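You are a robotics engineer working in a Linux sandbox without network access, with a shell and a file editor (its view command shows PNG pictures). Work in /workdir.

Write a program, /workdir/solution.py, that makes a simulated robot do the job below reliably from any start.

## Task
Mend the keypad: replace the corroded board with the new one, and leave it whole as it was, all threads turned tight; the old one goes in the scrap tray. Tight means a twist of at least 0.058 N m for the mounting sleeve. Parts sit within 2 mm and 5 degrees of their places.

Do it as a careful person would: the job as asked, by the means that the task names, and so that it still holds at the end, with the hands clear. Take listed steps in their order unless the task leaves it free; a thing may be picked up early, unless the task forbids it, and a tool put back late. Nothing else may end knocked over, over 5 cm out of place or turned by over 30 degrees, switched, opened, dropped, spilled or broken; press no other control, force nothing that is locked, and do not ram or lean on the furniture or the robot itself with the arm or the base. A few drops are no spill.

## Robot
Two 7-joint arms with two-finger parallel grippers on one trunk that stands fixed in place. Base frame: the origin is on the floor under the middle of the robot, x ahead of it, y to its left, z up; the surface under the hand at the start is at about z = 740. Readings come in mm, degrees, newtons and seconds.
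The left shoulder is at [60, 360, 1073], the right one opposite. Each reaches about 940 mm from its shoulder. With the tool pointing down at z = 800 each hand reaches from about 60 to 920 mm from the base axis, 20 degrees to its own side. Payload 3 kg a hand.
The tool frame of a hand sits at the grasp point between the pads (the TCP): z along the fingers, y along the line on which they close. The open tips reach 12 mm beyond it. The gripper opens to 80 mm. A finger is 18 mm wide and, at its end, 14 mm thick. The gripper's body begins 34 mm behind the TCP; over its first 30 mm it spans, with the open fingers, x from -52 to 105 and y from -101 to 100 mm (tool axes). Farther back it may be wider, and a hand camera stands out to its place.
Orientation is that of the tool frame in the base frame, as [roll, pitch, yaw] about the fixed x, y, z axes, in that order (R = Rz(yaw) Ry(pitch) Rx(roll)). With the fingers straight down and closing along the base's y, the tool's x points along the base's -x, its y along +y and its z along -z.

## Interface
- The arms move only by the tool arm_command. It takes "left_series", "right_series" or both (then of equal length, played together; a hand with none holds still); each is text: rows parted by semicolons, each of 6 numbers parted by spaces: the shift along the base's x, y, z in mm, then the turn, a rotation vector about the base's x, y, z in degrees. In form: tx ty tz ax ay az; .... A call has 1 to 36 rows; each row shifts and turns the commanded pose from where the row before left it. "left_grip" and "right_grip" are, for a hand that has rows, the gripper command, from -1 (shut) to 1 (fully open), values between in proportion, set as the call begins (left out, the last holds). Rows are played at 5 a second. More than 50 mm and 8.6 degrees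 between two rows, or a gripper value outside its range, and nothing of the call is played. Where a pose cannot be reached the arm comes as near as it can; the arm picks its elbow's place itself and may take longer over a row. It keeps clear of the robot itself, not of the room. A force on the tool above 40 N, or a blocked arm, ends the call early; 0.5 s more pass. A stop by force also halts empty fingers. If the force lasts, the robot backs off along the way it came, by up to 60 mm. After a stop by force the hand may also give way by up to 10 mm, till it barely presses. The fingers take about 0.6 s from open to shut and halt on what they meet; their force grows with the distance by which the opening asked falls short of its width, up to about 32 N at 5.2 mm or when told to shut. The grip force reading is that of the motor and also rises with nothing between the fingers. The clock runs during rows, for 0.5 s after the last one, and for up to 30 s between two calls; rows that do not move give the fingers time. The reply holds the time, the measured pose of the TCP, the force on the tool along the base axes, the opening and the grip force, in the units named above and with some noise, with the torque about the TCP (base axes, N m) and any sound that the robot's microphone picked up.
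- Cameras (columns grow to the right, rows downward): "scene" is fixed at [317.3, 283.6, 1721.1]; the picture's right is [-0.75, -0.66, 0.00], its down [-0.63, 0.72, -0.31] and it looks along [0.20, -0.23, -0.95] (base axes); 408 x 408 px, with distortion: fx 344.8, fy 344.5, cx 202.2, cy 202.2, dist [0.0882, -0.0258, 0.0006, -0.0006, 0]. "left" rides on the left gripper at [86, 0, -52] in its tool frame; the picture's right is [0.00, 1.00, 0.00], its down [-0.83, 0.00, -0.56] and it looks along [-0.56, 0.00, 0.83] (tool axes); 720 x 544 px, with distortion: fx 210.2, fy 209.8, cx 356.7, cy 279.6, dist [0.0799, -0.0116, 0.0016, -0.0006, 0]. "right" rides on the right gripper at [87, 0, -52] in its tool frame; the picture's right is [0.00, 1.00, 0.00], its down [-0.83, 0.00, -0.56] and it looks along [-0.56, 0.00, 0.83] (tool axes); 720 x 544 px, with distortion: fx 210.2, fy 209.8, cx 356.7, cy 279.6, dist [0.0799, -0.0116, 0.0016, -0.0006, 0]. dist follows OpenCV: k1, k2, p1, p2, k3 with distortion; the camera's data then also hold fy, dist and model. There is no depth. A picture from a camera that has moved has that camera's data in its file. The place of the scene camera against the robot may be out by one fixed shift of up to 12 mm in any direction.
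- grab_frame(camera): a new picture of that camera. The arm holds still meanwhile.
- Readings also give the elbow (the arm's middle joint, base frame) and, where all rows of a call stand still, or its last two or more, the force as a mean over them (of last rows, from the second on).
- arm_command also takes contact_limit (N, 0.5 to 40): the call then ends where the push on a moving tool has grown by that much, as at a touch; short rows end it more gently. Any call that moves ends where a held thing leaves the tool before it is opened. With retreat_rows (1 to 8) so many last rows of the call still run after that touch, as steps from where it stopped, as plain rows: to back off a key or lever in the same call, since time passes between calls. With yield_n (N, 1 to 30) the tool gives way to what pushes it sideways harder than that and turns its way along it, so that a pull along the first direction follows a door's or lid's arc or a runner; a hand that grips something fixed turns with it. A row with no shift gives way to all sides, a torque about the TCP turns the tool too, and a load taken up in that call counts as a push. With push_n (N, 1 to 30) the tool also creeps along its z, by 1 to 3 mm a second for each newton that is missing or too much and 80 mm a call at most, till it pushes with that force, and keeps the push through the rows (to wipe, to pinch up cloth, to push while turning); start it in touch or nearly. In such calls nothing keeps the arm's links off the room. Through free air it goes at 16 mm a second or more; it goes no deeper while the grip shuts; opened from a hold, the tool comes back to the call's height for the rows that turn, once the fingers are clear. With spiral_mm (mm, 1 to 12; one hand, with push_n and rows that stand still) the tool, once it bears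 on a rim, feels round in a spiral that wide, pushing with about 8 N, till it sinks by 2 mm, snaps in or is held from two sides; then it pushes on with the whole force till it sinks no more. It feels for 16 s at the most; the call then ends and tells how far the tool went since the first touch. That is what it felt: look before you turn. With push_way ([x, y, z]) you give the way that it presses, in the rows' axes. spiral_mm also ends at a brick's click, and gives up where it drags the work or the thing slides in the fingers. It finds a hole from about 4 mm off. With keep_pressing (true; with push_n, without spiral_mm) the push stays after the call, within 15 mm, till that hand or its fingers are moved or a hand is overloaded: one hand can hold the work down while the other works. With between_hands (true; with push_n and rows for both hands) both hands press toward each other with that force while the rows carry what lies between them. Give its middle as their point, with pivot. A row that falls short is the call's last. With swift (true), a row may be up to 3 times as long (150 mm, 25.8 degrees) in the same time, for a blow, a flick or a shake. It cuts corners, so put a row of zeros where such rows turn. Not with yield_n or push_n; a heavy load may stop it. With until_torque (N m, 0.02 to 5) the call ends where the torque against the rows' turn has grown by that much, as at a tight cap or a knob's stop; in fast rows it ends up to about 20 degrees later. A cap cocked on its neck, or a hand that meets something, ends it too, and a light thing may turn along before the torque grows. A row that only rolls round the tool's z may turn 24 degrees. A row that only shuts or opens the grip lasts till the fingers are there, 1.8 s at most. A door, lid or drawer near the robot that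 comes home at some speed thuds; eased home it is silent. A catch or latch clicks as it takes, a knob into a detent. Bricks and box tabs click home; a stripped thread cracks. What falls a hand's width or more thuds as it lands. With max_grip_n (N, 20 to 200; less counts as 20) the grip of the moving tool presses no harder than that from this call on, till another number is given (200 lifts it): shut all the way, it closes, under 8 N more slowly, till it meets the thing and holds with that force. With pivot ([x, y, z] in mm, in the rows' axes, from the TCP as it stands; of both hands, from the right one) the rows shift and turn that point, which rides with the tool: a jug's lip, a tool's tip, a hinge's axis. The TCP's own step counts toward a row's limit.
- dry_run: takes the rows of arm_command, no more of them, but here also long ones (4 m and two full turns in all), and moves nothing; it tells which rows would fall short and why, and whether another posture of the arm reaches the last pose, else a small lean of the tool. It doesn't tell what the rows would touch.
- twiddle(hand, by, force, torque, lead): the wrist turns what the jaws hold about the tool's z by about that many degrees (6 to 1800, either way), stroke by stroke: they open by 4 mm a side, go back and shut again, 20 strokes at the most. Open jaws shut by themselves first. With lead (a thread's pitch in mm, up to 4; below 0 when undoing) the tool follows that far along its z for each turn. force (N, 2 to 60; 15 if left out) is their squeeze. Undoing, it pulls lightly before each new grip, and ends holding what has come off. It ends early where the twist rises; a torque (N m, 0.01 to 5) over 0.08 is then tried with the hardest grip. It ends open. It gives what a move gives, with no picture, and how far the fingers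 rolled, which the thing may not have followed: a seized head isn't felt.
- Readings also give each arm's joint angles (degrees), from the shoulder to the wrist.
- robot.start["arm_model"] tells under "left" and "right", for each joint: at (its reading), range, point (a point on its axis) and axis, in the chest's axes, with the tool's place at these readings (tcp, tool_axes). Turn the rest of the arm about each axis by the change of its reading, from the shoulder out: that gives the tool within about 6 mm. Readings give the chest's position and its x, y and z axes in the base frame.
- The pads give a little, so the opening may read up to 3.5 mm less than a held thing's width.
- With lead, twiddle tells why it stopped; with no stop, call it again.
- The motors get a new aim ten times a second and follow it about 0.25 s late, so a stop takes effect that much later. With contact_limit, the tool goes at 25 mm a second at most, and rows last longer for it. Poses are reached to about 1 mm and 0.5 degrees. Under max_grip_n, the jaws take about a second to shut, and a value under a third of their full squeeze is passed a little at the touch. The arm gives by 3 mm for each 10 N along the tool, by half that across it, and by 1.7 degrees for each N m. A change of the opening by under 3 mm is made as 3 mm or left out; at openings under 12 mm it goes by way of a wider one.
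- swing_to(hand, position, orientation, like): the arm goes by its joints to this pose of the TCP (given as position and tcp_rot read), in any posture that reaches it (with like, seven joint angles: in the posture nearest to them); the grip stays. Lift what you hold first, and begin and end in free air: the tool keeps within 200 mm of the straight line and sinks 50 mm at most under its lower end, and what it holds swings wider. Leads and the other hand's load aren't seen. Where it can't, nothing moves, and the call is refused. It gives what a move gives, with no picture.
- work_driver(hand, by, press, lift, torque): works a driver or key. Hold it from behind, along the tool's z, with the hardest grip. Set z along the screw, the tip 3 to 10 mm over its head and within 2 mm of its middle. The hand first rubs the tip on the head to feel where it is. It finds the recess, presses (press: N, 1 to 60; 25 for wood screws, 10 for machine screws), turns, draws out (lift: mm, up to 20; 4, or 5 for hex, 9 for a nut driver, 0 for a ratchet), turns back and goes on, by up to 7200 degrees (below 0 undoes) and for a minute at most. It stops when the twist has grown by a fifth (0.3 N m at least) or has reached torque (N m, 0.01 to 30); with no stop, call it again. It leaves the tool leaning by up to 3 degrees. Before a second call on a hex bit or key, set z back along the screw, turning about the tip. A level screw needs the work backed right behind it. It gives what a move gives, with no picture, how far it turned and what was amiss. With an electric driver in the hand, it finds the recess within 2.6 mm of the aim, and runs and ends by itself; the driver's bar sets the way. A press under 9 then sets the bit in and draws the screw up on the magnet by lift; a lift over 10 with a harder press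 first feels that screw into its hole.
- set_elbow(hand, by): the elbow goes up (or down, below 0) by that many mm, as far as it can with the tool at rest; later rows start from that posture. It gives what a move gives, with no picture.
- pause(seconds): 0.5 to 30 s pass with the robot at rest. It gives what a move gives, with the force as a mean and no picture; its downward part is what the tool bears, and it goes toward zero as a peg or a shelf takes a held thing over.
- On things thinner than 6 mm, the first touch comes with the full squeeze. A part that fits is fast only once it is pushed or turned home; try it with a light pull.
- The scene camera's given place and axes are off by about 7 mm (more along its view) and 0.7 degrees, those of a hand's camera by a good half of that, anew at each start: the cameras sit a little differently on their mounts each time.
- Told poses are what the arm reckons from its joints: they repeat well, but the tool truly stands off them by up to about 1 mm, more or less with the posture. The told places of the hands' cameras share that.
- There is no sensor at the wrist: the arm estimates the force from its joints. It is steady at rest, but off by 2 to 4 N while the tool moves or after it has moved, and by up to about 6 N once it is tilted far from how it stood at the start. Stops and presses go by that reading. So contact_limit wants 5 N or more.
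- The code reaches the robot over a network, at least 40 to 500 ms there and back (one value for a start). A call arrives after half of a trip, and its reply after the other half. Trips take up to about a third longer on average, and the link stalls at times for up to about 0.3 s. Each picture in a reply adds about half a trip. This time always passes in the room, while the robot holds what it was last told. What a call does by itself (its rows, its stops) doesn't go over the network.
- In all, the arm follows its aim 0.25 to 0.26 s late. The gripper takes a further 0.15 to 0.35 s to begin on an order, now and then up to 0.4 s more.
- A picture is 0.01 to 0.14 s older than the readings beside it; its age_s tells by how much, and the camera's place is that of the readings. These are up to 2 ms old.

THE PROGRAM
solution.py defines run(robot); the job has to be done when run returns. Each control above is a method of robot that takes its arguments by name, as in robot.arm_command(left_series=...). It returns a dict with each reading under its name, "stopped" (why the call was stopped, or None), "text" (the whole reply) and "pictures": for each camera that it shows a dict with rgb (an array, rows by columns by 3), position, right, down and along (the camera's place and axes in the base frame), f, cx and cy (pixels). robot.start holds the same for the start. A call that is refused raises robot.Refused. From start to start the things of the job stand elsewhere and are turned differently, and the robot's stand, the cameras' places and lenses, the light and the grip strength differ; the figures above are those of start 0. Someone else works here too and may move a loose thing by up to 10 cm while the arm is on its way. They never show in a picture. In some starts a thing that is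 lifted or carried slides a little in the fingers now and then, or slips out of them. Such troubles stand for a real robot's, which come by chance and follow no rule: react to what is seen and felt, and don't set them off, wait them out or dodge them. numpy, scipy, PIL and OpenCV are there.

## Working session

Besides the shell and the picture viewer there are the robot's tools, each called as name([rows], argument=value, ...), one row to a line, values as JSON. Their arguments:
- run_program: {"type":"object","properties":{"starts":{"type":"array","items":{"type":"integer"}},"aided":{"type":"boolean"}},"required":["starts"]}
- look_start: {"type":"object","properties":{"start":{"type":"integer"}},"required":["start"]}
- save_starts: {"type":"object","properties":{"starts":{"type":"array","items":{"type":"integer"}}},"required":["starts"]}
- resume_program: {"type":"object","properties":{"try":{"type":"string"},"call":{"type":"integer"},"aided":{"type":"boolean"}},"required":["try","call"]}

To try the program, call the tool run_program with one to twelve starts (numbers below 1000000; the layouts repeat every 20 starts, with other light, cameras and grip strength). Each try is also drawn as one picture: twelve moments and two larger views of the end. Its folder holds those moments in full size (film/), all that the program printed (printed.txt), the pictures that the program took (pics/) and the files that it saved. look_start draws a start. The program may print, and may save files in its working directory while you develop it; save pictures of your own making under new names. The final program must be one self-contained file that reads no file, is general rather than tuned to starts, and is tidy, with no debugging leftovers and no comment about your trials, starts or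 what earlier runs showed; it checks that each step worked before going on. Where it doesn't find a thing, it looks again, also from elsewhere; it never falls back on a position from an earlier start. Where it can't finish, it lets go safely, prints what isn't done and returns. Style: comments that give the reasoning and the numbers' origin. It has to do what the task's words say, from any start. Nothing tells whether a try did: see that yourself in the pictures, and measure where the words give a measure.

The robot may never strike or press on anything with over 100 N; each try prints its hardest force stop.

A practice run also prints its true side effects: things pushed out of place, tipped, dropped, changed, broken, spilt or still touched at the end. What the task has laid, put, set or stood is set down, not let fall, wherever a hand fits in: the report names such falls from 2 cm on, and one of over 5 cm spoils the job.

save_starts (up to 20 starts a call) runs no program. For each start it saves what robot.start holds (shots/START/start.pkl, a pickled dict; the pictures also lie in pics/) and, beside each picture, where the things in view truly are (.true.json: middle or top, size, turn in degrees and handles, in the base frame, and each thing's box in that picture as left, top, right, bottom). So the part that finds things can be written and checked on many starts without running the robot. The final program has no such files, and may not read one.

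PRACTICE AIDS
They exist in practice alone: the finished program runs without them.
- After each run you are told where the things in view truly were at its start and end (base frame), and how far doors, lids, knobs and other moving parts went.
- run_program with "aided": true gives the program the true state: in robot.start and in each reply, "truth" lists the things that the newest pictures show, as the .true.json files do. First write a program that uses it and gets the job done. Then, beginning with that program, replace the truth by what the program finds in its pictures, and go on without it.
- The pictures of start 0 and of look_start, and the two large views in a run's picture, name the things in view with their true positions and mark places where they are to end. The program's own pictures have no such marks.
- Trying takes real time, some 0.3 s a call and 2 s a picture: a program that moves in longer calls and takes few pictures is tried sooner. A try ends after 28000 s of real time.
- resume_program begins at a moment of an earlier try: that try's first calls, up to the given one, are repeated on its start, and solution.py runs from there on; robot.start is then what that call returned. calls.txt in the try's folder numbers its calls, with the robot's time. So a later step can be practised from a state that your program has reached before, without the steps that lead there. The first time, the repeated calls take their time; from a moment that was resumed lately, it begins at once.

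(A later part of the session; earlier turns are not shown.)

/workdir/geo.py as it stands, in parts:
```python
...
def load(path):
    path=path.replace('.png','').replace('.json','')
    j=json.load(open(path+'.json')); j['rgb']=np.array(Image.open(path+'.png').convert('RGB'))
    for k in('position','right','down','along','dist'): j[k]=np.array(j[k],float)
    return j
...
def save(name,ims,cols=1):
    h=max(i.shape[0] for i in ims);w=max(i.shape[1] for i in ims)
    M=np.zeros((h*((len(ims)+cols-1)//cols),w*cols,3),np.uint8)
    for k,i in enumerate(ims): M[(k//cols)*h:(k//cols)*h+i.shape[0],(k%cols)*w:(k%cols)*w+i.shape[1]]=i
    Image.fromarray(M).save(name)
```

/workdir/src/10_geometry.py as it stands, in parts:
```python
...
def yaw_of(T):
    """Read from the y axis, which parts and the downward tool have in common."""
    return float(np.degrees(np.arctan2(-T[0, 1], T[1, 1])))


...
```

```bash
cd /workdir && ls && ls src dev runs && cat src/10_geometry.py && cat src/20_vision.py && cat src/30_tmp.py
```

```text
dev
dv.py
geo.py
mont.py
pics
runs
shots
solution.py
src
start0
t1.py
t2.py
truth.py
dev:
e1.py
e2.py
e3.py
e4.py
e5.py
lib0.py
lib1.py
m0r.pkl

runs:
002_start0
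003_start0
004_start0
005_start0
006_start0
007_start0
007_start1
007_start10
007_start15
007_start16
007_start19
007_start2
007_start3
007_start4
007_start5
007_start6
007_start9

src:
10_geometry.py
20_vision.py
30_tmp.py
import numpy as np
import cv2
from scipy.spatial.transform import Rotation


# ---------------------------------------------------------------- geometry
# Poses are 4 x 4 matrices, lengths are mm and angles degrees.

def pose(p=(0, 0, 0), yaw=0.0, turn=None):
    """The pose at p, turned by yaw about z or else by a rotation vector."""
    T = np.eye(4)
    vector = (0, 0, yaw) if turn is None else turn
    T[:3, :3] = Rotation.from_rotvec(vector, degrees=True).as_matrix()
    T[:3, 3] = p
    return T


inv = np.linalg.inv


def apply(T, points):
    return np.asarray(points, float) @ T[:3, :3].T + T[:3, 3]


def turn_between(A, B):
    """The rotation vector, in base axes, that takes pose A's axes to B's."""
    return Rotation.from_matrix(B[:3, :3] @ A[:3, :3].T).as_rotvec(degrees=True)


def nudged(T, step):
    """T shifted by step[:3] and turned about its own origin by step[3:]."""
    out = pose(T[:3, 3] + step[:3], turn=step[3:])
    out[:3, :3] = out[:3, :3] @ T[:3, :3]
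    return out


def yaw_of(T):
    """Read from the y axis, which parts and the downward tool have in common."""
    return float(np.degrees(np.arctan2(-T[0, 1], T[1, 1])))


def tilt_of(T):
    return float(np.degrees(np.arccos(np.clip(T[2, 2], -1, 1))))


def wrap(angle, period=360.0):
    return (angle + period / 2) % period - period / 2


def unit(v):
    v = np.asarray(v, float)
    return v / np.maximum(np.linalg.norm(v, axis=-1, keepdims=True), 1e-9)


def rect(x0, x1, y0, y1):
    """Outlines run anticlockwise, seen from above."""
    return np.array([(x0, y0), (x1, y0), (x1, y1), (x0, y1)], float)


def ring(x, y, radius, sides=16):
    a = np.arange(sides) * 2 * np.pi / sides
    return np.c_[x + radius * np.cos(a), y + radius * np.sin(a)]


def rounded(half_x, half_y, radius):
    points = []
    for k, (sx, sy) in enumerate(((1, 1), (-1, 1), (-1, -1), (1, -1))):
        a = np.radians(90 * k + np.linspace(0, 90, 5))
        points += list(np.c_[sx * (half_x - radius) + radius * np.cos(a),
                             sy * (half_y - radius) + radius * np.sin(a)])
    return np.array(points)


# ---------------------------------------------------------------- seeing
# Things are placed by laying their known edges onto the edges of a picture.

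# What tells an edge's inner side from its outer one, as weights of R, G, B.
LIGHT = np.array([1, 1, 1]) / 3
DARK = -LIGHT
GREEN = np.array([-0.7, 1.0, -0.3])
ORANGE = np.array([0.6, -0.1, -0.5])
YELLOW = np.array([0.4, 0.3, -0.7])
BLUE = np.array([-0.7, -0.3, 1.0])
RED = np.array([0.8, -0.5, -0.3])
EITHER = np.zeros(3)    # any change of colour will do


class Shape:
    """Edges to look for, and convex solids that may hide them."""

    def __init__(self):
        self.points, self.along, self.colour = (np.zeros((0, 3)) for _ in range(3))
        self.solids = []
        self.posts = []

    def line(self, a, b, colour, step=1.5, margin=0.7):
        """An edge with the given colour on its left, going from a to b."""
        a, b = np.asarray(a, float), np.asarray(b, float)
        length = np.linalg.norm(b - a)
        margin = min(margin, length / 2)
        count = max(1, int((length - 2 * margin) / step) + 1)
        at = np.linspace(margin, length - margin, count) if count > 1 else [length / 2]
        self.points = np.vstack([self.points, a + np.outer(at, unit(b - a))])
        self.along = np.vstack([self.along, np.tile(unit(b - a), (count, 1))])
        self.colour = np.vstack([self.colour, np.tile(colour, (count, 1))])
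        return self

    def outline(self, corners, z, colour, step=1.5):
        for a, b in zip(corners, np.roll(corners, -1, axis=0)):
            self.line((*a, z), (*b, z), colour, step)
        return self

    def solid(self, corners, z0, z1):
        """A prism, kept as the planes that bound it."""
        side = np.roll(corners, -1, axis=0) - corners
        out = unit(np.c_[side[:, 1], -side[:, 0], np.zeros(len(side))])
        normals = np.vstack([out, (0, 0, 1), (0, 0, -1)])
        offsets = np.r_[(out[:, :2] * corners).sum(axis=1), z1, -z0]
        self.solids.append((normals, offsets))
        return self

    def post(self, x, y, radius, z0, z1, colour):
        """A round post: where its flanks show depends on the viewpoint."""
        self.posts.append((np.array([x, y, 0.0]), radius, z0, z1, colour))
        return self

    def edges(self, eye):
        flanks = Shape()
        for middle, radius, z0, z1, colour in self.posts:
            ahead = unit((middle - eye) * (1, 1, 0))
            right = radius * np.array([ahead[1], -ahead[0], 0])
            low, high = np.array([0, 0, z0]), np.array([0, 0, z1])
            flanks.line(middle + right + low, middle + right + high, colour, 1.0)
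            flanks.line(middle - right + high, middle - right + low, colour, 1.0)
        return (np.vstack([self.points, flanks.points]), np.vstack([self.along, flanks.along]),
                np.vstack([self.colour, flanks.colour]))

    def hides(self, points, eye, grow=-0.15):
        """Which points lie behind a solid. Solids are shrunk a little by
        default, lest they hide their own edges."""
        hidden = np.zeros(len(points), bool)
        for normals, offsets in self.solids:
            room = offsets + grow - points @ normals.T
            rate = (eye - points) @ normals.T
            at = room / np.where(np.abs(rate) < 1e-9, 1e-9, rate)
            enter = np.where(rate < -1e-9, at, 0).max(axis=1)
            leave = np.where(rate >= -1e-9, at, 1).min(axis=1)
            hidden |= enter < leave
        return hidden


class Eye:
    """A hand's camera: its place on the tool as told, and as it really is."""

    def __init__(self, told):
        self.told = told
        self.mount = told.copy()


def told_pose(picture):
    T = pose(picture["position"])
    axes = np.c_[picture["right"], picture["down"], picture["along"]]
    T[:3, :3] = Rotation.from_matrix(axes).as_matrix()
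    return T


class View:
    """One picture, with the pose of the tool that carried the camera."""

    def __init__(self, picture, eye, opening):
        self.eye, self.opening = eye, opening
        self.tool = told_pose(picture) @ inv(eye.told)
        self.K = np.array([[picture["f"], 0, picture["cx"]],
                           [0, picture.get("fy", picture["f"]), picture["cy"]], [0, 0, 1]])
        self.dist = np.array(picture.get("dist", np.zeros(5)), float)
        # Most of what is seen is the grey bench: making that a neutral 128
        # takes out exposure and colour cast.
        rgb = np.asarray(picture["rgb"], np.float32)
        few = rgb[:int(0.65 * len(rgb)):4, ::4].reshape(-1, 3)
        grey = few[(np.ptp(few, axis=1) < 0.3 * few.max(axis=1)) & (few.max(axis=1) > 50)]
        gain = 128 / np.median(grey, axis=0) if len(grey) > 200 else np.ones(3)
        self.image = cv2.GaussianBlur(rgb * gain.astype(np.float32), (0, 0), 0.6)

    @property
    def camera(self):
        return self.tool @ self.eye.mount

    def pixels(self, q):
        """Pixels of points in the camera's frame; NaN outside its field."""
        z = np.where(q[..., 2] > 1, q[..., 2], np.nan)
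        x, y = q[..., 0] / z, q[..., 1] / z
        k1, k2, p1, p2, k3 = self.dist
        r = x * x + y * y
        r = np.where(r < 3.5, r, np.nan)    # farther out the lens model folds back
        g = 1 + r * (k1 + r * (k2 + r * k3))
        return np.stack([self.K[0, 0] * (x * g + 2 * p1 * x * y + p2 * (r + 2 * x * x)) + self.K[0, 2],
                         self.K[1, 1] * (y * g + p1 * (r + 2 * y * y) + 2 * p2 * x * y) + self.K[1, 2]], -1)

    def project(self, points):
        return self.pixels(apply(inv(self.camera), points))

    def rays(self, pixels):
        flat = cv2.undistortPointsIter(np.asarray(pixels, float).reshape(-1, 1, 2), self.K, self.dist,
                                       None, None, (cv2.TERM_CRITERIA_COUNT, 30, 0)).reshape(-1, 2)
        return unit(np.c_[flat, np.ones(len(flat))] @ self.camera[:3, :3].T)

    def on_level(self, pixels, z):
        """Where the rays of these pixels meet the height z."""
        rays, eye = self.rays(pixels), self.camera[:3, 3]
        return eye + rays * ((z - eye[2]) / np.minimum(rays[:, 2], -1e-3))[:, None]

    def sample(self, pixels):
        at = np.nan_to_num(pixels, nan=-10).astype(np.float32)
        return cv2.remap(self.image, at[..., 0], at[..., 1], cv2.INTER_LINEAR,
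                         borderMode=cv2.BORDER_REPLICATE)

    def inside(self, pixels, margin=4):
        rows, columns = self.image.shape[:2]
        u, v = pixels[..., 0], pixels[..., 1]
        return (u > margin) & (v > margin) & (u < columns - margin) & (v < rows - margin)

    def behind_hand(self, points):
        return hand_solids(self.opening).hides(apply(inv(self.tool), points), self.eye.mount[:3, 3], 1.0)


class Match:
    """A shape's visible edge points and how far the picture's edges lie off them."""

    def __init__(self, view, shape, T, reach, screens=(), own=False):
        self.view = view
        eye = view.camera[:3, 3]
        local_eye = apply(inv(T), eye)
        points, along, colour = shape.edges(local_eye)
        placed = apply(T, points)
        pixel = view.project(placed)
        keep = view.inside(pixel) & ~shape.hides(points, local_eye)
        if not own:
            keep &= ~view.behind_hand(placed)
        for other, at in screens:
            keep &= ~other.hides(apply(inv(at), placed), apply(inv(at), eye), 0.3)
        self.points, self.pixel, colour = points[keep], pixel[keep], colour[keep]
        self.count = len(self.points)
        self.normal, self.off, self.weight = np.zeros((0, 2)), np.zeros(0), np.zeros(0)
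        if not self.count:
            return
        tangent = unit(view.project(apply(T, self.points + 0.1 * along[keep])) - self.pixel)
        self.normal = np.nan_to_num(np.c_[-tangent[:, 1], tangent[:, 0]])
        # Colour profiles across the edge, in half pixels, three side by side.
        steps = np.arange(-reach - 1, reach + 1.01, 0.5)
        across = self.pixel[:, None] + steps[:, None] * self.normal[:, None]
        profile = sum(view.sample(across + side * tangent[:, None]) for side in (-1, 0, 1)) / 3
        fall = profile[:, :-2] - profile[:, 2:]
        steps = steps[1:-1]
        strength = np.where(colour.any(axis=1)[:, None], np.einsum("nkc,nc->nk", fall, colour),
                            0.7 * np.linalg.norm(fall, axis=2) / np.sqrt(3))
        # The clearest step wins, with a leaning to the nearest.
        middle = strength[:, 1:-1]
        peak = (middle >= strength[:, :-2]) & (middle > strength[:, 2:])
        worth = np.where(peak, np.sqrt(np.maximum(middle, 0)) * np.exp(-(steps[1:-1] / reach) ** 2), 0)
        k, n = worth.argmax(axis=1) + 1, np.arange(self.count)
        a, b, c = strength[n, k - 1], strength[n, k], strength[n, k + 1]
        self.off = steps[k] + 0.25 * np.clip((c - a) / np.maximum(2 * b - a - c, 1e-6), -1, 1)
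        # Grain makes steps of up to about 2 grey levels.
        self.weight = np.clip((b - 2) / 5, 0, 1) * (worth.max(axis=1) > 0)

    def hits(self, within=0.8):
        return float((np.minimum(1, 2 * self.weight) * (np.abs(self.off) < within)).sum())


def adjust(terms, stiffness, reaches):
    """Least squares over a few numbers x. terms(x) lists (view, shape, pose,
    mount of the camera, options of Match); stiffness ties x to zero. Edges
    are sought anew at each reach, and those far off the rest are dropped."""
    x = np.zeros(len(stiffness))
    prior = np.diag(np.square(stiffness))
    for reach in reaches:
        now = terms(x)
        matches = []
        for view, shape, T, mount, options in now:
            view.eye.mount = mount
            matches.append(Match(view, shape, T, reach, **options))

        def shifts(listed):
            return np.nan_to_num(np.concatenate([
                ((view.pixels(apply(inv(view.tool @ mount) @ T, m.points)) - m.pixel) * m.normal).sum(axis=1)
                for (view, _, T, mount, _), m in zip(listed, matches)]))

        off = np.concatenate([m.off for m in matches])
        weight = np.concatenate([m.weight for m in matches])
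        J = np.stack([shifts(terms(x + d)) / 0.01 for d in 0.01 * np.eye(len(x))], axis=1)
        step = np.zeros(len(x))
        for width in (1.0, 0.7, 0.5, 0.4):
            w = weight / (1 + ((off - J @ step) / (0.6 * width * reach)) ** 2) ** 2
            step = np.linalg.solve(J.T @ (w[:, None] * J) + prior, J.T @ (w * off) - prior @ x)
        x = x + step
    return x
def hand_solids(opening):
    s=Shape()
    for k in (1,-1):
        a,b=sorted((k*opening/2,k*(opening/2+15)))
        s.solid(rect(-9,9,a,b),-12,12)
        a,b=sorted((k*(opening/2+3),k*(opening/2+27)))
        s.solid(rect(-11,11,a,b),-40,-10)
    s.solid(rect(-25,25,-105,105),-100,-34)
    return s
```

```bash
cd /workdir && cat dv.py && cat t1.py && cat dev/lib1.py && cat truth.py && cat mont.py && cat solution.py | tail -70
```

```text
import glob, json, pickle, os
_src=''.join(open(f).read() for f in sorted(glob.glob('/workdir/src/*.py')))
exec(compile(_src,'solution_src','exec'))
from PIL import Image
from geo import load, save
np.set_printoptions(precision=2,suppress=True,linewidth=160)
def tool_of(rep,side):
    T=pose(rep[side+'_position']); T[:3,:3]=Rotation.from_euler('xyz',rep[side+'_tcp_rot'],degrees=True).as_matrix(); return T
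def eyes_of(s):
    d=pickle.load(open(f'/workdir/shots/{s}/start.pkl','rb'))
    return {h:Eye(inv(tool_of(d,h))@told_pose(d['pictures'][h])) for h in('left','right')}
def draw(view,items,z=4,pad=15,box=None,reach=2):
    ms=[Match(view,it[0],it[1],reach,**(it[2] if len(it)>2 else {})) for it in items]
    if box is None:
        P=np.vstack([m.pixel for m in ms]) if sum(m.count for m in ms) else np.array([[0,0],[700,500]])
        box=(max(0,int(P[:,0].min())-pad),max(0,int(P[:,1].min())-pad),min(720,int(P[:,0].max())+pad),min(544,int(P[:,1].max())+pad))
    l,t,r,b=box
    im=cv2.resize(np.clip(view.image[t:b,l:r],0,255).astype(np.uint8),None,fx=z,fy=z,interpolation=cv2.INTER_CUBIC)
    for m in ms:
        for p,o,w in zip(m.pixel,m.off,m.weight):
            q=((p-(l,t)+0.5)*z-0.5)
            cv2.circle(im,(int(round(q[0])),int(round(q[1]))),1,(0,255,255) if abs(o)<0.8 and w>0.3 else (255,0,255),-1)
    return im
def ortho(view,T,x0,x1,y0,y1,z,s=6,grid=10):
    xs=np.arange(x1,x0,-1/s); ys=np.arange(y1,y0,-1/s)
    X,Y=np.meshgrid(xs,ys,indexing='ij'); P=apply(T,np.stack([X,Y,np.full(X.shape,z)],-1))
    im=np.clip(view.sample(view.project(P)),0,255).astype(np.uint8)
    for x in np.arange(np.ceil(x0/grid)*grid,x1,grid):
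        r=int(round((x1-x)*s)); cv2.putText(im,'%d'%x,(2,r+4),0,0.4,(255,255,0),1)
        for y in np.arange(np.ceil(y0/grid)*grid,y1,grid): cv2.circle(im,(int(round((y1-y)*s)),r),1,(0,255,255),-1)
    for y in np.arange(np.ceil(y0/grid)*grid,y1,grid):
        k=int(round((y1-y)*s)); cv2.putText(im,'%d'%y,(k-10,12),0,0.4,(255,255,0),1)
    return im
from dv import *
E0=eyes_of(0); e=E0['right']; print(e.told)
V=[View(load(f'runs/002_start0/pics/{k:03d}_right'),e,80) for k in (8,21,23,25,29,31,33)]
sl=Shape().outline(ring(0,0,8.08,6),30,YELLOW,1).outline(ring(0,0,3.4,12),30,DARK,1)
sl=Shape().outline(ring(0,0,3.4,12),30,DARK,1)
boss=Shape().outline(ring(0,0,8.5),784,DARK)
plate=Shape().outline(rounded(36,150,12),769.5,EITHER,3)
m0=e.told.copy()
best=None
for dx in (-6,-3,0,3,6):
 for dz in (-3,0,3):
  def terms(x):
    M=nudged(m0,x[:6]+[dx,0,dz,0,0,0]); o=[]
    for v in V:
        o+=[(v,sl,pose((645,212,769)),M,{}),(v,sl,pose((645,-32,769)),M,{}),(v,boss,pose((645,115,0)),M,{}),(v,plate,pose((645,100,0)),M,{})]
    return o
  x=adjust(terms,[.1]*6,(10,8,6,4,3,2,2,1.5))
  h=sum(Match(v,s,T,2).hits() for v,s,T,M,o in terms(x))
  if best is None or h>best[0]: best=(h,x+[dx,0,dz,0,0,0]); print(dx,dz,h,best[1])
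e.mount=nudged(m0,best[1]); pickle.dump(e.mount,open('dev/m0r.pkl','wb'))
V2=[View(load(f'runs/006_start0/pics/{k:03d}_right'),e,80) for k in (70,72,77,82)]
save('pics/a.png',[ortho(v,pose((645,31,740)),-40,40,-75,70,19,6) for v in V2]+[ortho(v,pose((645,31,740)),-40,40,-75,70,27.5,6) for v in V2[:2]],2)
import pickle
np.set_printoptions(precision=2,suppress=True,linewidth=200)
DOWN=np.diag([-1.,1,-1,1])
def tool(p,yaw=0.): return pose(p,yaw)@DOWN
def tool_of(rep,side):
    T=pose(rep[side+'_position']); T[:3,:3]=Rotation.from_euler('xyz',rep[side+'_tcp_rot'],degrees=True).as_matrix(); return T
LOG=[]
class Arm:
    def __init__(s,robot,side):
        s.r=robot; s.side=side
        s.take(robot.start if side+'_position' in robot.start else robot.pause(seconds=0.5)); s.aim=s.T.copy()
    def take(s,rep):
        s.rep=rep; s.T=tool_of(rep,s.side); s.p=s.T[:3,3]; s.w=rep[s.side+'_gripper_width']; s.f=np.array(rep[s.side+'_wrist_force']); s.m=np.array(rep[s.side+'_moment']); return rep
    def say(s,tag=''):
        r=s.rep
        extra=[l[:130] for l in r['text'].split('\n') if not l.startswith(('left_','right_','chest','time','left joints','right joints'))]
        print('%-22s'%tag,'t',r['time'],s.side[0],s.p,'y%.1f'%yaw_of(s.T),'e',s.p-s.aim[:3,3],turn_between(s.aim,s.T),'w',s.w,'g',r[s.side+'_grasp_force'],'F',s.f,'M',s.m,extra or '')
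    def rows(s,rows,grip=None,tag='',**kw):
        rows=np.round(np.array(rows,float),3)
        a={s.side+'_series':'; '.join(' '.join('%.3f'%v for v in r) for r in rows)}
        if grip is not None: a[s.side+'_grip']=float(np.clip(grip/40-1,-1,1))
        rep=s.take(s.r.arm_command(**a,**kw))
        for r in rows: s.aim=nudged(s.aim,r)
        s.say(tag+'r%d'%len(rows)+''.join(' %s=%s'%i for i in kw.items()))
        if rep['stopped'] or 'out of reach' in rep['text'] or 'push_n' in kw: s.aim=s.T.copy()
        return rep
    def go(s,T,grip=None,step=40.,turn=8.,wait=0,lead=0,**kw):
        d=T[:3,3]-s.aim[:3,3]; a=turn_between(s.aim,T)
        n=int(max(1,np.ceil(np.linalg.norm(d)/step),np.ceil(np.linalg.norm(a)/turn)))
        rows=[[0]*6]*lead+[list(d/n)+list(a/n)]*n+[[0]*6]*wait
        for k in range(0,len(rows),36):
            rep=s.rows(rows[k:k+36],grip,**kw)
            if rep['stopped']: break
        return rep
    def by(s,d,**kw): return s.go(nudged(s.aim,np.r_[d,np.zeros(6-len(d))]),**kw)
    def yaw(s):
        j=s.rep[s.side+'_joint angles']; sy=360 if s.side=='left' else -360
        g=np.degrees(np.arctan2(s.p[1]-sy,s.p[0]-60))+(j[6] if s.side=='left' else -j[6]); y=yaw_of(s.aim)
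        return y+360*np.round((g-y)/360)
    def roll(s,yaw,**kw):
        d=yaw-s.yaw(); n=int(np.ceil(abs(d)/8))
        if n: s.rows([[0,0,0,0,0,d/n]]*n,**kw)
    def grip(s,w,**kw): return s.rows([[0]*6],grip=w,**kw)
    def shot(s,tag=''):
        rep=s.r.grab_frame(camera=s.side); s.last=rep; s.truth=rep.get('truth',[])
        p=dict(rep['pictures'][s.side]); LOG.append(dict(tag=tag,side=s.side,pic=p,w=s.w,T=s.T,truth=s.truth))
        return p
    def call(s,name,**kw):
        s.take(getattr(s.r,name)(hand=s.side,**kw)); s.say(name+str(kw)); s.aim=s.T.copy(); return s.rep
def dump(robot):
    pickle.dump(dict(log=LOG,start={k:v for k,v in robot.start.items()}),open('log.pkl','wb'))
def tr(truth,names=None):
    for t in truth:
        if 'centre' in t and (names is None or any(n in t['name'] for n in names)): print('    T',t['name'],t['centre'],t['yaw'],t['tilt'])
def tget(truth,name): return [t for t in truth if t['name']==name and 'centre' in t]
import json,pickle
def things(s):
    seen={}
    for c in ['scene','left','right']:
        t=json.load(open(f'shots/{s}/pics/000_{c}.true.json'))
        for it in t['things']:
            k=(it['name'],str(it.get('centre',it.get('top'))))
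            seen[k]=it
    return list(seen.values())
if __name__=='__main__':
  for s in range(20):
    d=pickle.load(open(f'shots/{s}/start.pkl','rb'))
    print('---',s,d['left_position'],d['right_position'], d['pictures']['scene']['position'])
    print('   '+' | '.join(f"{it['name']} {it['centre']} y{it['yaw']} t{it['tilt']}" for it in sorted(things(s),key=lambda i:i['name']) if 'centre' in it and it['name'] not in('panel back plate',)))
import sys
from PIL import Image, ImageDraw
# usage: mont.py out cols scale [crop l,t,r,b|-] [rot] files...
out,cols,sc,crop,rot=sys.argv[1],int(sys.argv[2]),float(sys.argv[3]),sys.argv[4],int(sys.argv[5])
ims=[]
for f in sys.argv[6:]:
    im=Image.open(f).convert('RGB')
    if crop!='-': im=im.crop(tuple(map(int,crop.split(','))))
    if rot: im=im.rotate(rot,expand=True)
    im=im.resize((int(im.width*sc),int(im.height*sc)),Image.BICUBIC)
    ImageDraw.Draw(im).text((2,2),'/'.join(f.split('/')[-3::2]),fill=(255,255,0))
    ims.append(im)
w=max(i.width for i in ims);h=max(i.height for i in ims)
M=Image.new('RGB',(w*cols,h*((len(ims)+cols-1)//cols)))
for i,im in enumerate(ims): M.paste(im,((i%cols)*w,(i//cols)*h))
M.save(out)
        s.r=robot; s.side=side
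        s.take(robot.start if side+'_position' in robot.start else robot.pause(seconds=0.5)); s.aim=s.T.copy()
    def take(s,rep):
        s.rep=rep; s.T=tool_of(rep,s.side); s.p=s.T[:3,3]; s.w=rep[s.side+'_gripper_width']; s.f=np.array(rep[s.side+'_wrist_force']); s.m=np.array(rep[s.side+'_moment']); return rep
    def say(s,tag=''):
        r=s.rep
        extra=[l[:130] for l in r['text'].split('\n') if not l.startswith(('left_','right_','chest','time','left joints','right joints'))]
        print('%-22s'%tag,'t',r['time'],s.side[0],s.p,'y%.1f'%yaw_of(s.T),'e',s.p-s.aim[:3,3],turn_between(s.aim,s.T),'w',s.w,'g',r[s.side+'_grasp_force'],'F',s.f,'M',s.m,extra or '')
    def rows(s,rows,grip=None,tag='',**kw):
        rows=np.round(np.array(rows,float),3)
        a={s.side+'_series':'; '.join(' '.join('%.3f'%v for v in r) for r in rows)}
        if grip is not None: a[s.side+'_grip']=float(np.clip(grip/40-1,-1,1))
        rep=s.take(s.r.arm_command(**a,**kw))
        for r in rows: s.aim=nudged(s.aim,r)
        s.say(tag+'r%d'%len(rows)+''.join(' %s=%s'%i for i in kw.items()))
        if rep['stopped'] or 'out of reach' in rep['text'] or 'push_n' in kw: s.aim=s.T.copy()
        return rep
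    def go(s,T,grip=None,step=40.,turn=8.,wait=0,lead=0,**kw):
        d=T[:3,3]-s.aim[:3,3]; a=turn_between(s.aim,T)
        n=int(max(1,np.ceil(np.linalg.norm(d)/step),np.ceil(np.linalg.norm(a)/turn)))
        rows=[[0]*6]*lead+[list(d/n)+list(a/n)]*n+[[0]*6]*wait
        for k in range(0,len(rows),36):
            rep=s.rows(rows[k:k+36],grip,**kw)
            if rep['stopped']: break
        return rep
    def by(s,d,**kw): return s.go(nudged(s.aim,np.r_[d,np.zeros(6-len(d))]),**kw)
    def yaw(s):
        j=s.rep[s.side+'_joint angles']; sy=360 if s.side=='left' else -360
        g=np.degrees(np.arctan2(s.p[1]-sy,s.p[0]-60))+(j[6] if s.side=='left' else -j[6]); y=yaw_of(s.aim)
        return y+360*np.round((g-y)/360)
    def roll(s,yaw,**kw):
        d=yaw-s.yaw(); n=int(np.ceil(abs(d)/8))
        if n: s.rows([[0,0,0,0,0,d/n]]*n,**kw)
    def grip(s,w,**kw): return s.rows([[0]*6],grip=w,**kw)
    def shot(s,tag=''):
        rep=s.r.grab_frame(camera=s.side); s.last=rep; s.truth=rep.get('truth',[])
        p=dict(rep['pictures'][s.side]); LOG.append(dict(tag=tag,side=s.side,pic=p,w=s.w,T=s.T,truth=s.truth))
        return p
    def call(s,name,**kw):
        s.take(getattr(s.r,name)(hand=s.side,**kw)); s.say(name+str(kw)); s.aim=s.T.copy(); return s.rep
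def dump(robot):
    pickle.dump(dict(log=LOG,start={k:v for k,v in robot.start.items()}),open('log.pkl','wb'))
def tr(truth,names=None):
    for t in truth:
        if 'centre' in t and (names is None or any(n in t['name'] for n in names)): print('    T',t['name'],t['centre'],t['yaw'],t['tilt'])
def tget(truth,name): return [t for t in truth if t['name']==name and 'centre' in t]
def run(robot):
    R=Arm(robot,'right'); L=Arm(robot,'left'); t=robot.start['truth']
    x,y,_=tget(t,'returned keypad panel')[0]['centre']; b=tget(t,'new board')[0]
    R.go(tool((x-60,y-300,960)),wait=1); R.shot('over')
    L.go(tool((x-100,y+60,940)),wait=1); L.shot('over')
    for yaw,dy in ((0,60),(-55,40),(55,110)):
        L.go(tool((x-5,y+dy,850),yaw),wait=1); L.shot('cal')
    L.go(tool((x-120,y+150,850)),grip=30,wait=1); L.shot('fing')
    L.go(tool((x-60,y+320,950)),wait=1); L.shot('tray')
    for yaw,dy in ((0,-60),(-55,-110),(55,-40)):
        R.go(tool((x-5,y+dy,850),yaw),wait=1); R.shot('cal')
    R.go(tool((x-120,y-100,850)),grip=30,wait=1); R.shot('fing')
    bx,by_,bz=b['centre']
    R.go(tool((bx+10,by_,830)),grip=80,wait=1); R.shot('board')
    R.go(tool((bx,by_,810),60),wait=1); R.shot('board')
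    if x==645 and y==100:
        for k in range(3): R.rows([[0]*6],tag='zero')
        for k in range(4): R.rows([[0.3,0,0,0,0,0]],tag='x+.3')
        for k in range(4): R.rows([[-0.3,0,0,0,0,0]],tag='x-.3')
        for k in range(3): R.rows([[0,0,0,0,0,0.3]],tag='yaw.3')
        for k in range(4): R.rows([[0,0,-2,0,0,0]],tag='z-2')
        for k in range(4): R.rows([[0,0,2,0,0,0]]+[[0]*6]*3,tag='z+2')
        for k in range(2): R.take(robot.pause(seconds=0.5)); R.say('pause')
    dump(robot)
```

```bash
cd /workdir && cat > t3.py <<'E'
from dv import *
import sys
ims=[]
for s in (0,3):
    d=pickle.load(open(f'runs/007_start{s}/log.pkl','rb'))
    for e in d['log']:
        if s==0: print(e['tag'],e['side'],e['w'],e['T'][:3,3],yaw_of(e['T']))
        if e['tag'] in('over','fing','tray'): ims.append(e['pic']['rgb'])
save('pics/a.png',ims[:6],2)
print(d['start'].keys()); print(d['log'][0]['pic'].keys()); print(d['log'][0]['truth'][:3])
E
python t3.py; cat geo.py | head -40
```

```text
over right 80.1 [ 585. -200.  960.] 7.00446283676088e-15
over left 80.1 [544.9 159.7 940. ] 0.10000000000000081
cal left 80.1 [640.2 159.7 849.9] 0.1000000000000008
cal left 80.1 [640.6 139.9 850.1] -55.2
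cal left 80.1 [640.7 209.6 850. ] 55.1998254669862
fing left 30.4 [525.7 249.3 850.5] 0.10017453301380945
tray left 30.4 [585.7 419.5 950.5] 0.1999999999999946
cal right 80.1 [640.2  40.2 850.3] 0.10017453301380945
cal right 80.1 [640.   -9.4 849.9] -54.99947639670527
cal right 80.1 [640.2  60.1 849.7] 55.200523596914785
fing right 29.6 [525.8  -0.5 850.2] -0.09982546698619217
board right 80.1 [ 520.2 -223.2  830.1] 0.10017453301380945
board right 80.1 [ 511.  -223.4  810.6] 60.200174533013815
dict_keys(['stopped', 'text', 'time', 'left_position', 'left_tcp_rot', 'left_wrist_force', 'left_moment', 'left_gripper_width', 'left_grasp_force', 'left_joint angles', 'left_elbow', 'right_position', 'right_tcp_rot', 'right_wrist_force', 'right_moment', 'right_gripper_width', 'right_grasp_force', 'right_joint angles', 'right_elbow', 'chest position', 'chest axes', 'truth', 'pictures', 'arm_model'])
dict_keys(['position', 'right', 'down', 'along', 'f', 'cx', 'cy', 'fy', 'dist', 'model', 'age_s', 'rgb'])
[{'name': 'new board', 'centre': [486.0, -88.0, 746.0], 'size': [90.0, 52.0, 12.0], 'yaw': 156.0, 'tilt': 0, 'foot_top_z': [740.0, 752.0]}, {'name': 'panel back plate', 'centre': [645.0, 100.0, 776.0], 'size': [300.0, 72.0, 16.0], 'yaw': -90.0, 'tilt': 0, 'foot_top_z': [768.0, 784.0]}, {'name': 'mounting sleeve', 'centre': [645.0, 212.0, 784.0], 'size': [14.0, 16.0, 30.0], 'yaw': -90.0, 'tilt': 0, 'foot_top_z': [769.0, 799.0]}]
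import json, numpy as np, cv2
from PIL import Image
def load(path):
    path=path.replace('.png','').replace('.json','')
    j=json.load(open(path+'.json')); j['rgb']=np.array(Image.open(path+'.png').convert('RGB'))
    for k in('position','right','down','along','dist'): j[k]=np.array(j[k],float)
    return j
def Kof(c): return np.array([[c['f'],0,c['cx']],[0,c['fy'],c['cy']],[0,0,1.]])
def Rof(c): return np.array([c['right'],c['down'],c['along']]).T
def proj(c,P):
    q=(np.atleast_2d(P)-c['position'])@Rof(c); x,y=q[:,0]/q[:,2],q[:,1]/q[:,2]
    k1,k2,p1,p2,k3=c['dist']; r=x*x+y*y; g=1+k1*r+k2*r*r+k3*r**3
    return np.c_[c['f']*(x*g+2*p1*x*y+p2*(r+2*x*x))+c['cx'], c['fy']*(y*g+p1*(r+2*y*y)+2*p2*x*y)+c['cy']]
def ray(c,uv):
    n=cv2.undistortPointsIter(np.array(uv,float).reshape(-1,1,2),Kof(c),c['dist'],None,None,(3,50,1e-9)).reshape(-1,2)
    d=np.c_[n,np.ones(len(n))]@Rof(c).T
    return d/np.linalg.norm(d,axis=1)[:,None]
def atz(c,uv,z):
    d=ray(c,uv); return c['position']+d*((z-c['position'][2])/d[:,2])[:,None]
def tri(obs):
    A=np.zeros((3,3));b=np.zeros(3)
    for c,uv in obs:
        d=ray(c,uv)[0]; M=np.eye(3)-np.outer(d,d); A+=M; b+=M@c['position']
    P=np.linalg.solve(A,b); return P,[np.round(proj(c,P)[0]-uv,1) for c,uv in obs]
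def ortho(c,x0,x1,y0,y1,z,s=4,grid=10,R=None,o=None):
    "seen from the robot: up=+x, left=+y"
    xs=np.arange(x1,x0,-1/s); ys=np.arange(y1,y0,-1/s)
    X,Y=np.meshgrid(xs,ys,indexing='ij'); P=np.c_[X.ravel(),Y.ravel(),np.full(X.size,z)]
    if R is not None: P=P@R.T+o
    uv=proj(c,P).astype(np.float32).reshape(*X.shape,2)
    im=cv2.remap(c['rgb'],uv[...,0],uv[...,1],cv2.INTER_CUBIC)
    if grid:
        for x in np.arange(np.ceil(x0/grid)*grid,x1,grid):
            r=int(round((x1-x)*s)); cv2.line(im,(0,r),(8,r),(255,255,0),1); cv2.putText(im,'%d'%x,(10,r+4),0,0.35,(255,255,0),1)
            for y in np.arange(np.ceil(y0/grid)*grid,y1,grid): cv2.circle(im,(int(round((y1-y)*s)),r),1,(255,0,255),-1)
        for y in np.arange(np.ceil(y0/grid)*grid,y1,grid):
            k=int(round((y1-y)*s)); cv2.line(im,(k,0),(k,8),(255,255,0),1); cv2.putText(im,'%d'%y,(k-10,20),0,0.35,(255,255,0),1)
    return im
def save(name,ims,cols=1):
    h=max(i.shape[0] for i in ims);w=max(i.shape[1] for i in ims)
```

View /workdir/pics/a.png

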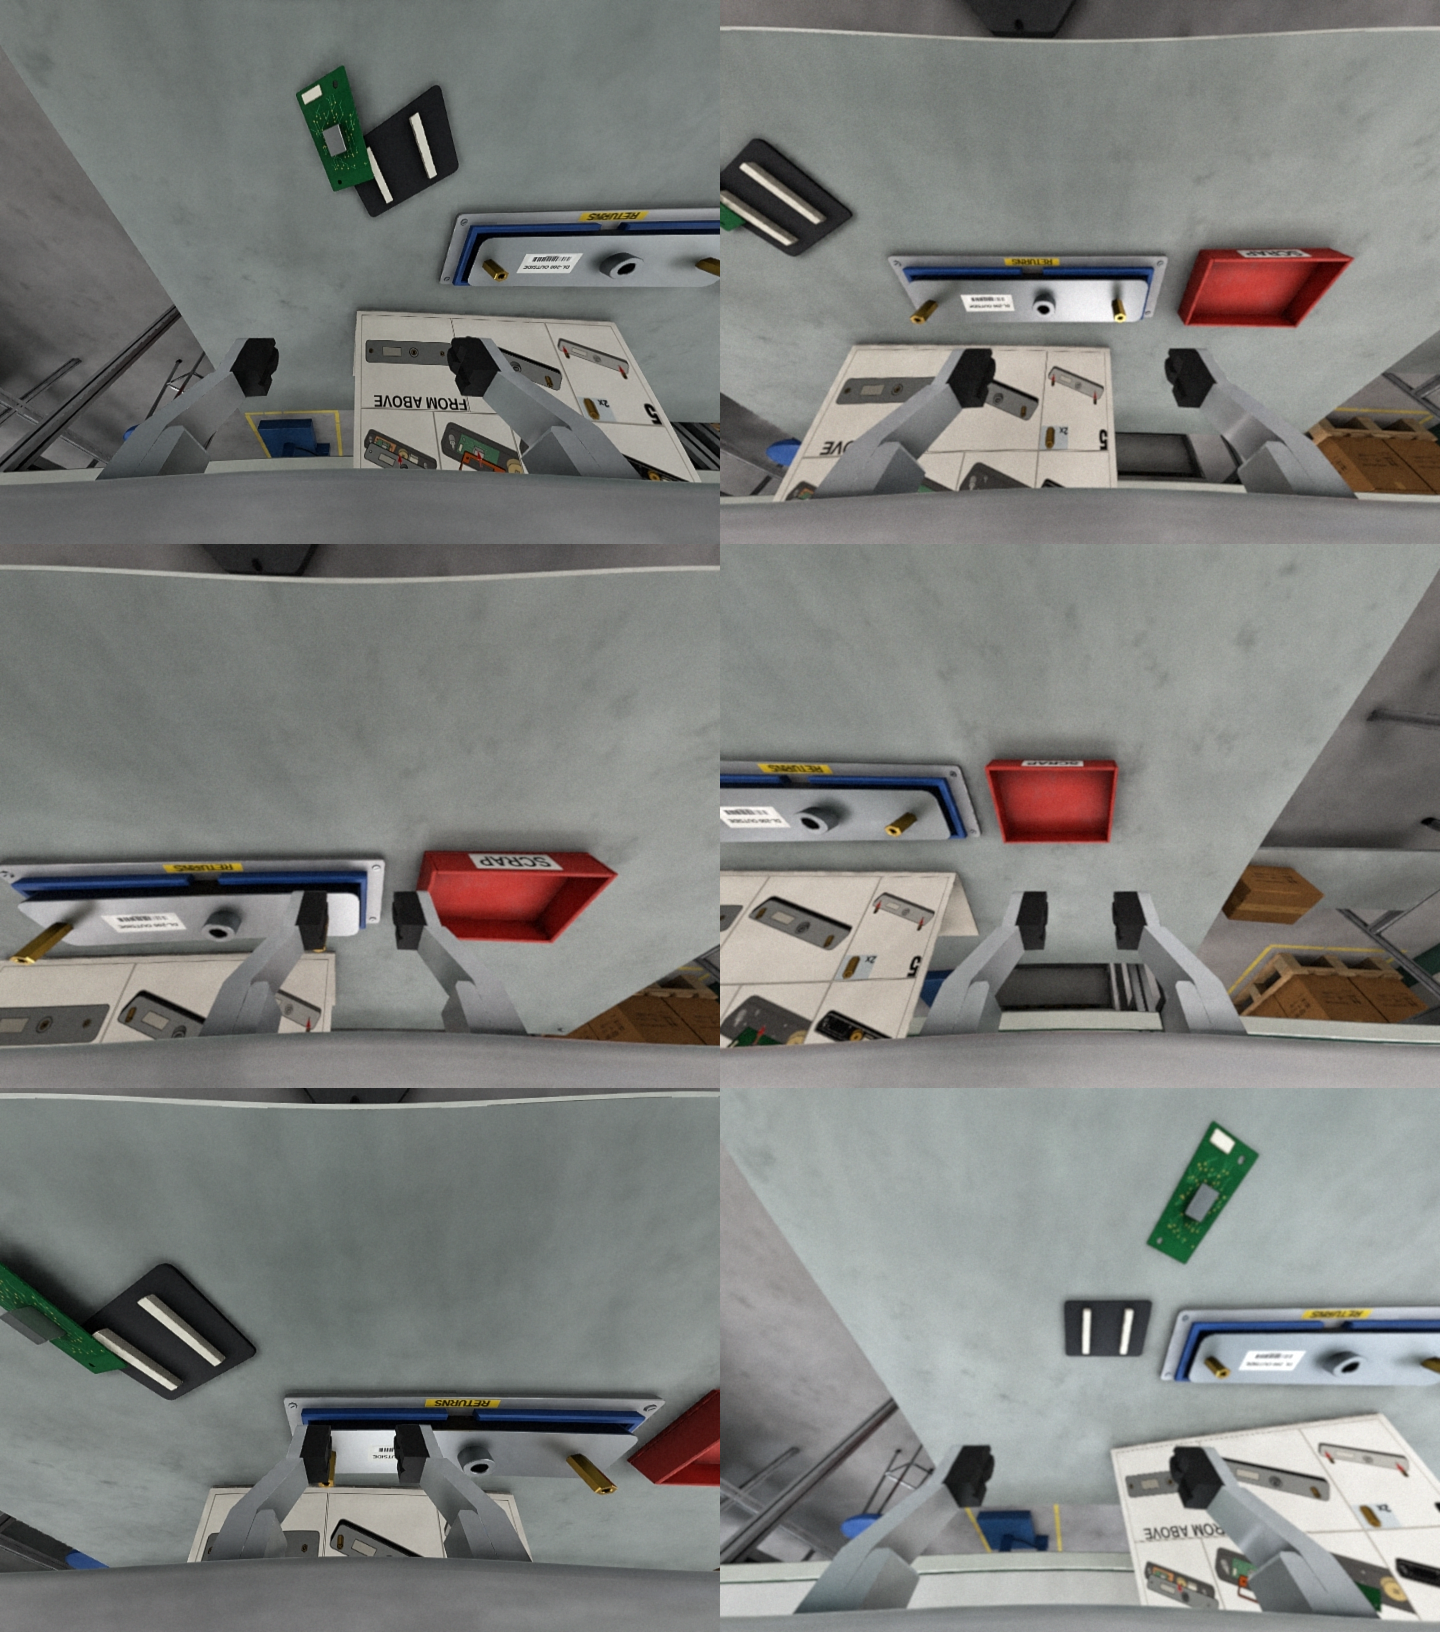

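```bash
cd /workdir && cat > t3.py <<'E'
from dv import *
ims=[]
for s in (0,3,5):
    d=pickle.load(open(f'runs/007_start{s}/log.pkl','rb'))
    for e in d['log']:
        if e['side']=='right' and e['tag'] in('board',) and abs(yaw_of(e['T']))>10 or (e['tag']=='tray'): ims.append(cv2.resize(e['pic']['rgb'][300:500,170:560],None,fx=2.5,fy=2.5,interpolation=cv2.INTER_CUBIC))
save('pics/a.png',ims[:6],2)
E
python t3.py
```

```text
(no output)
```

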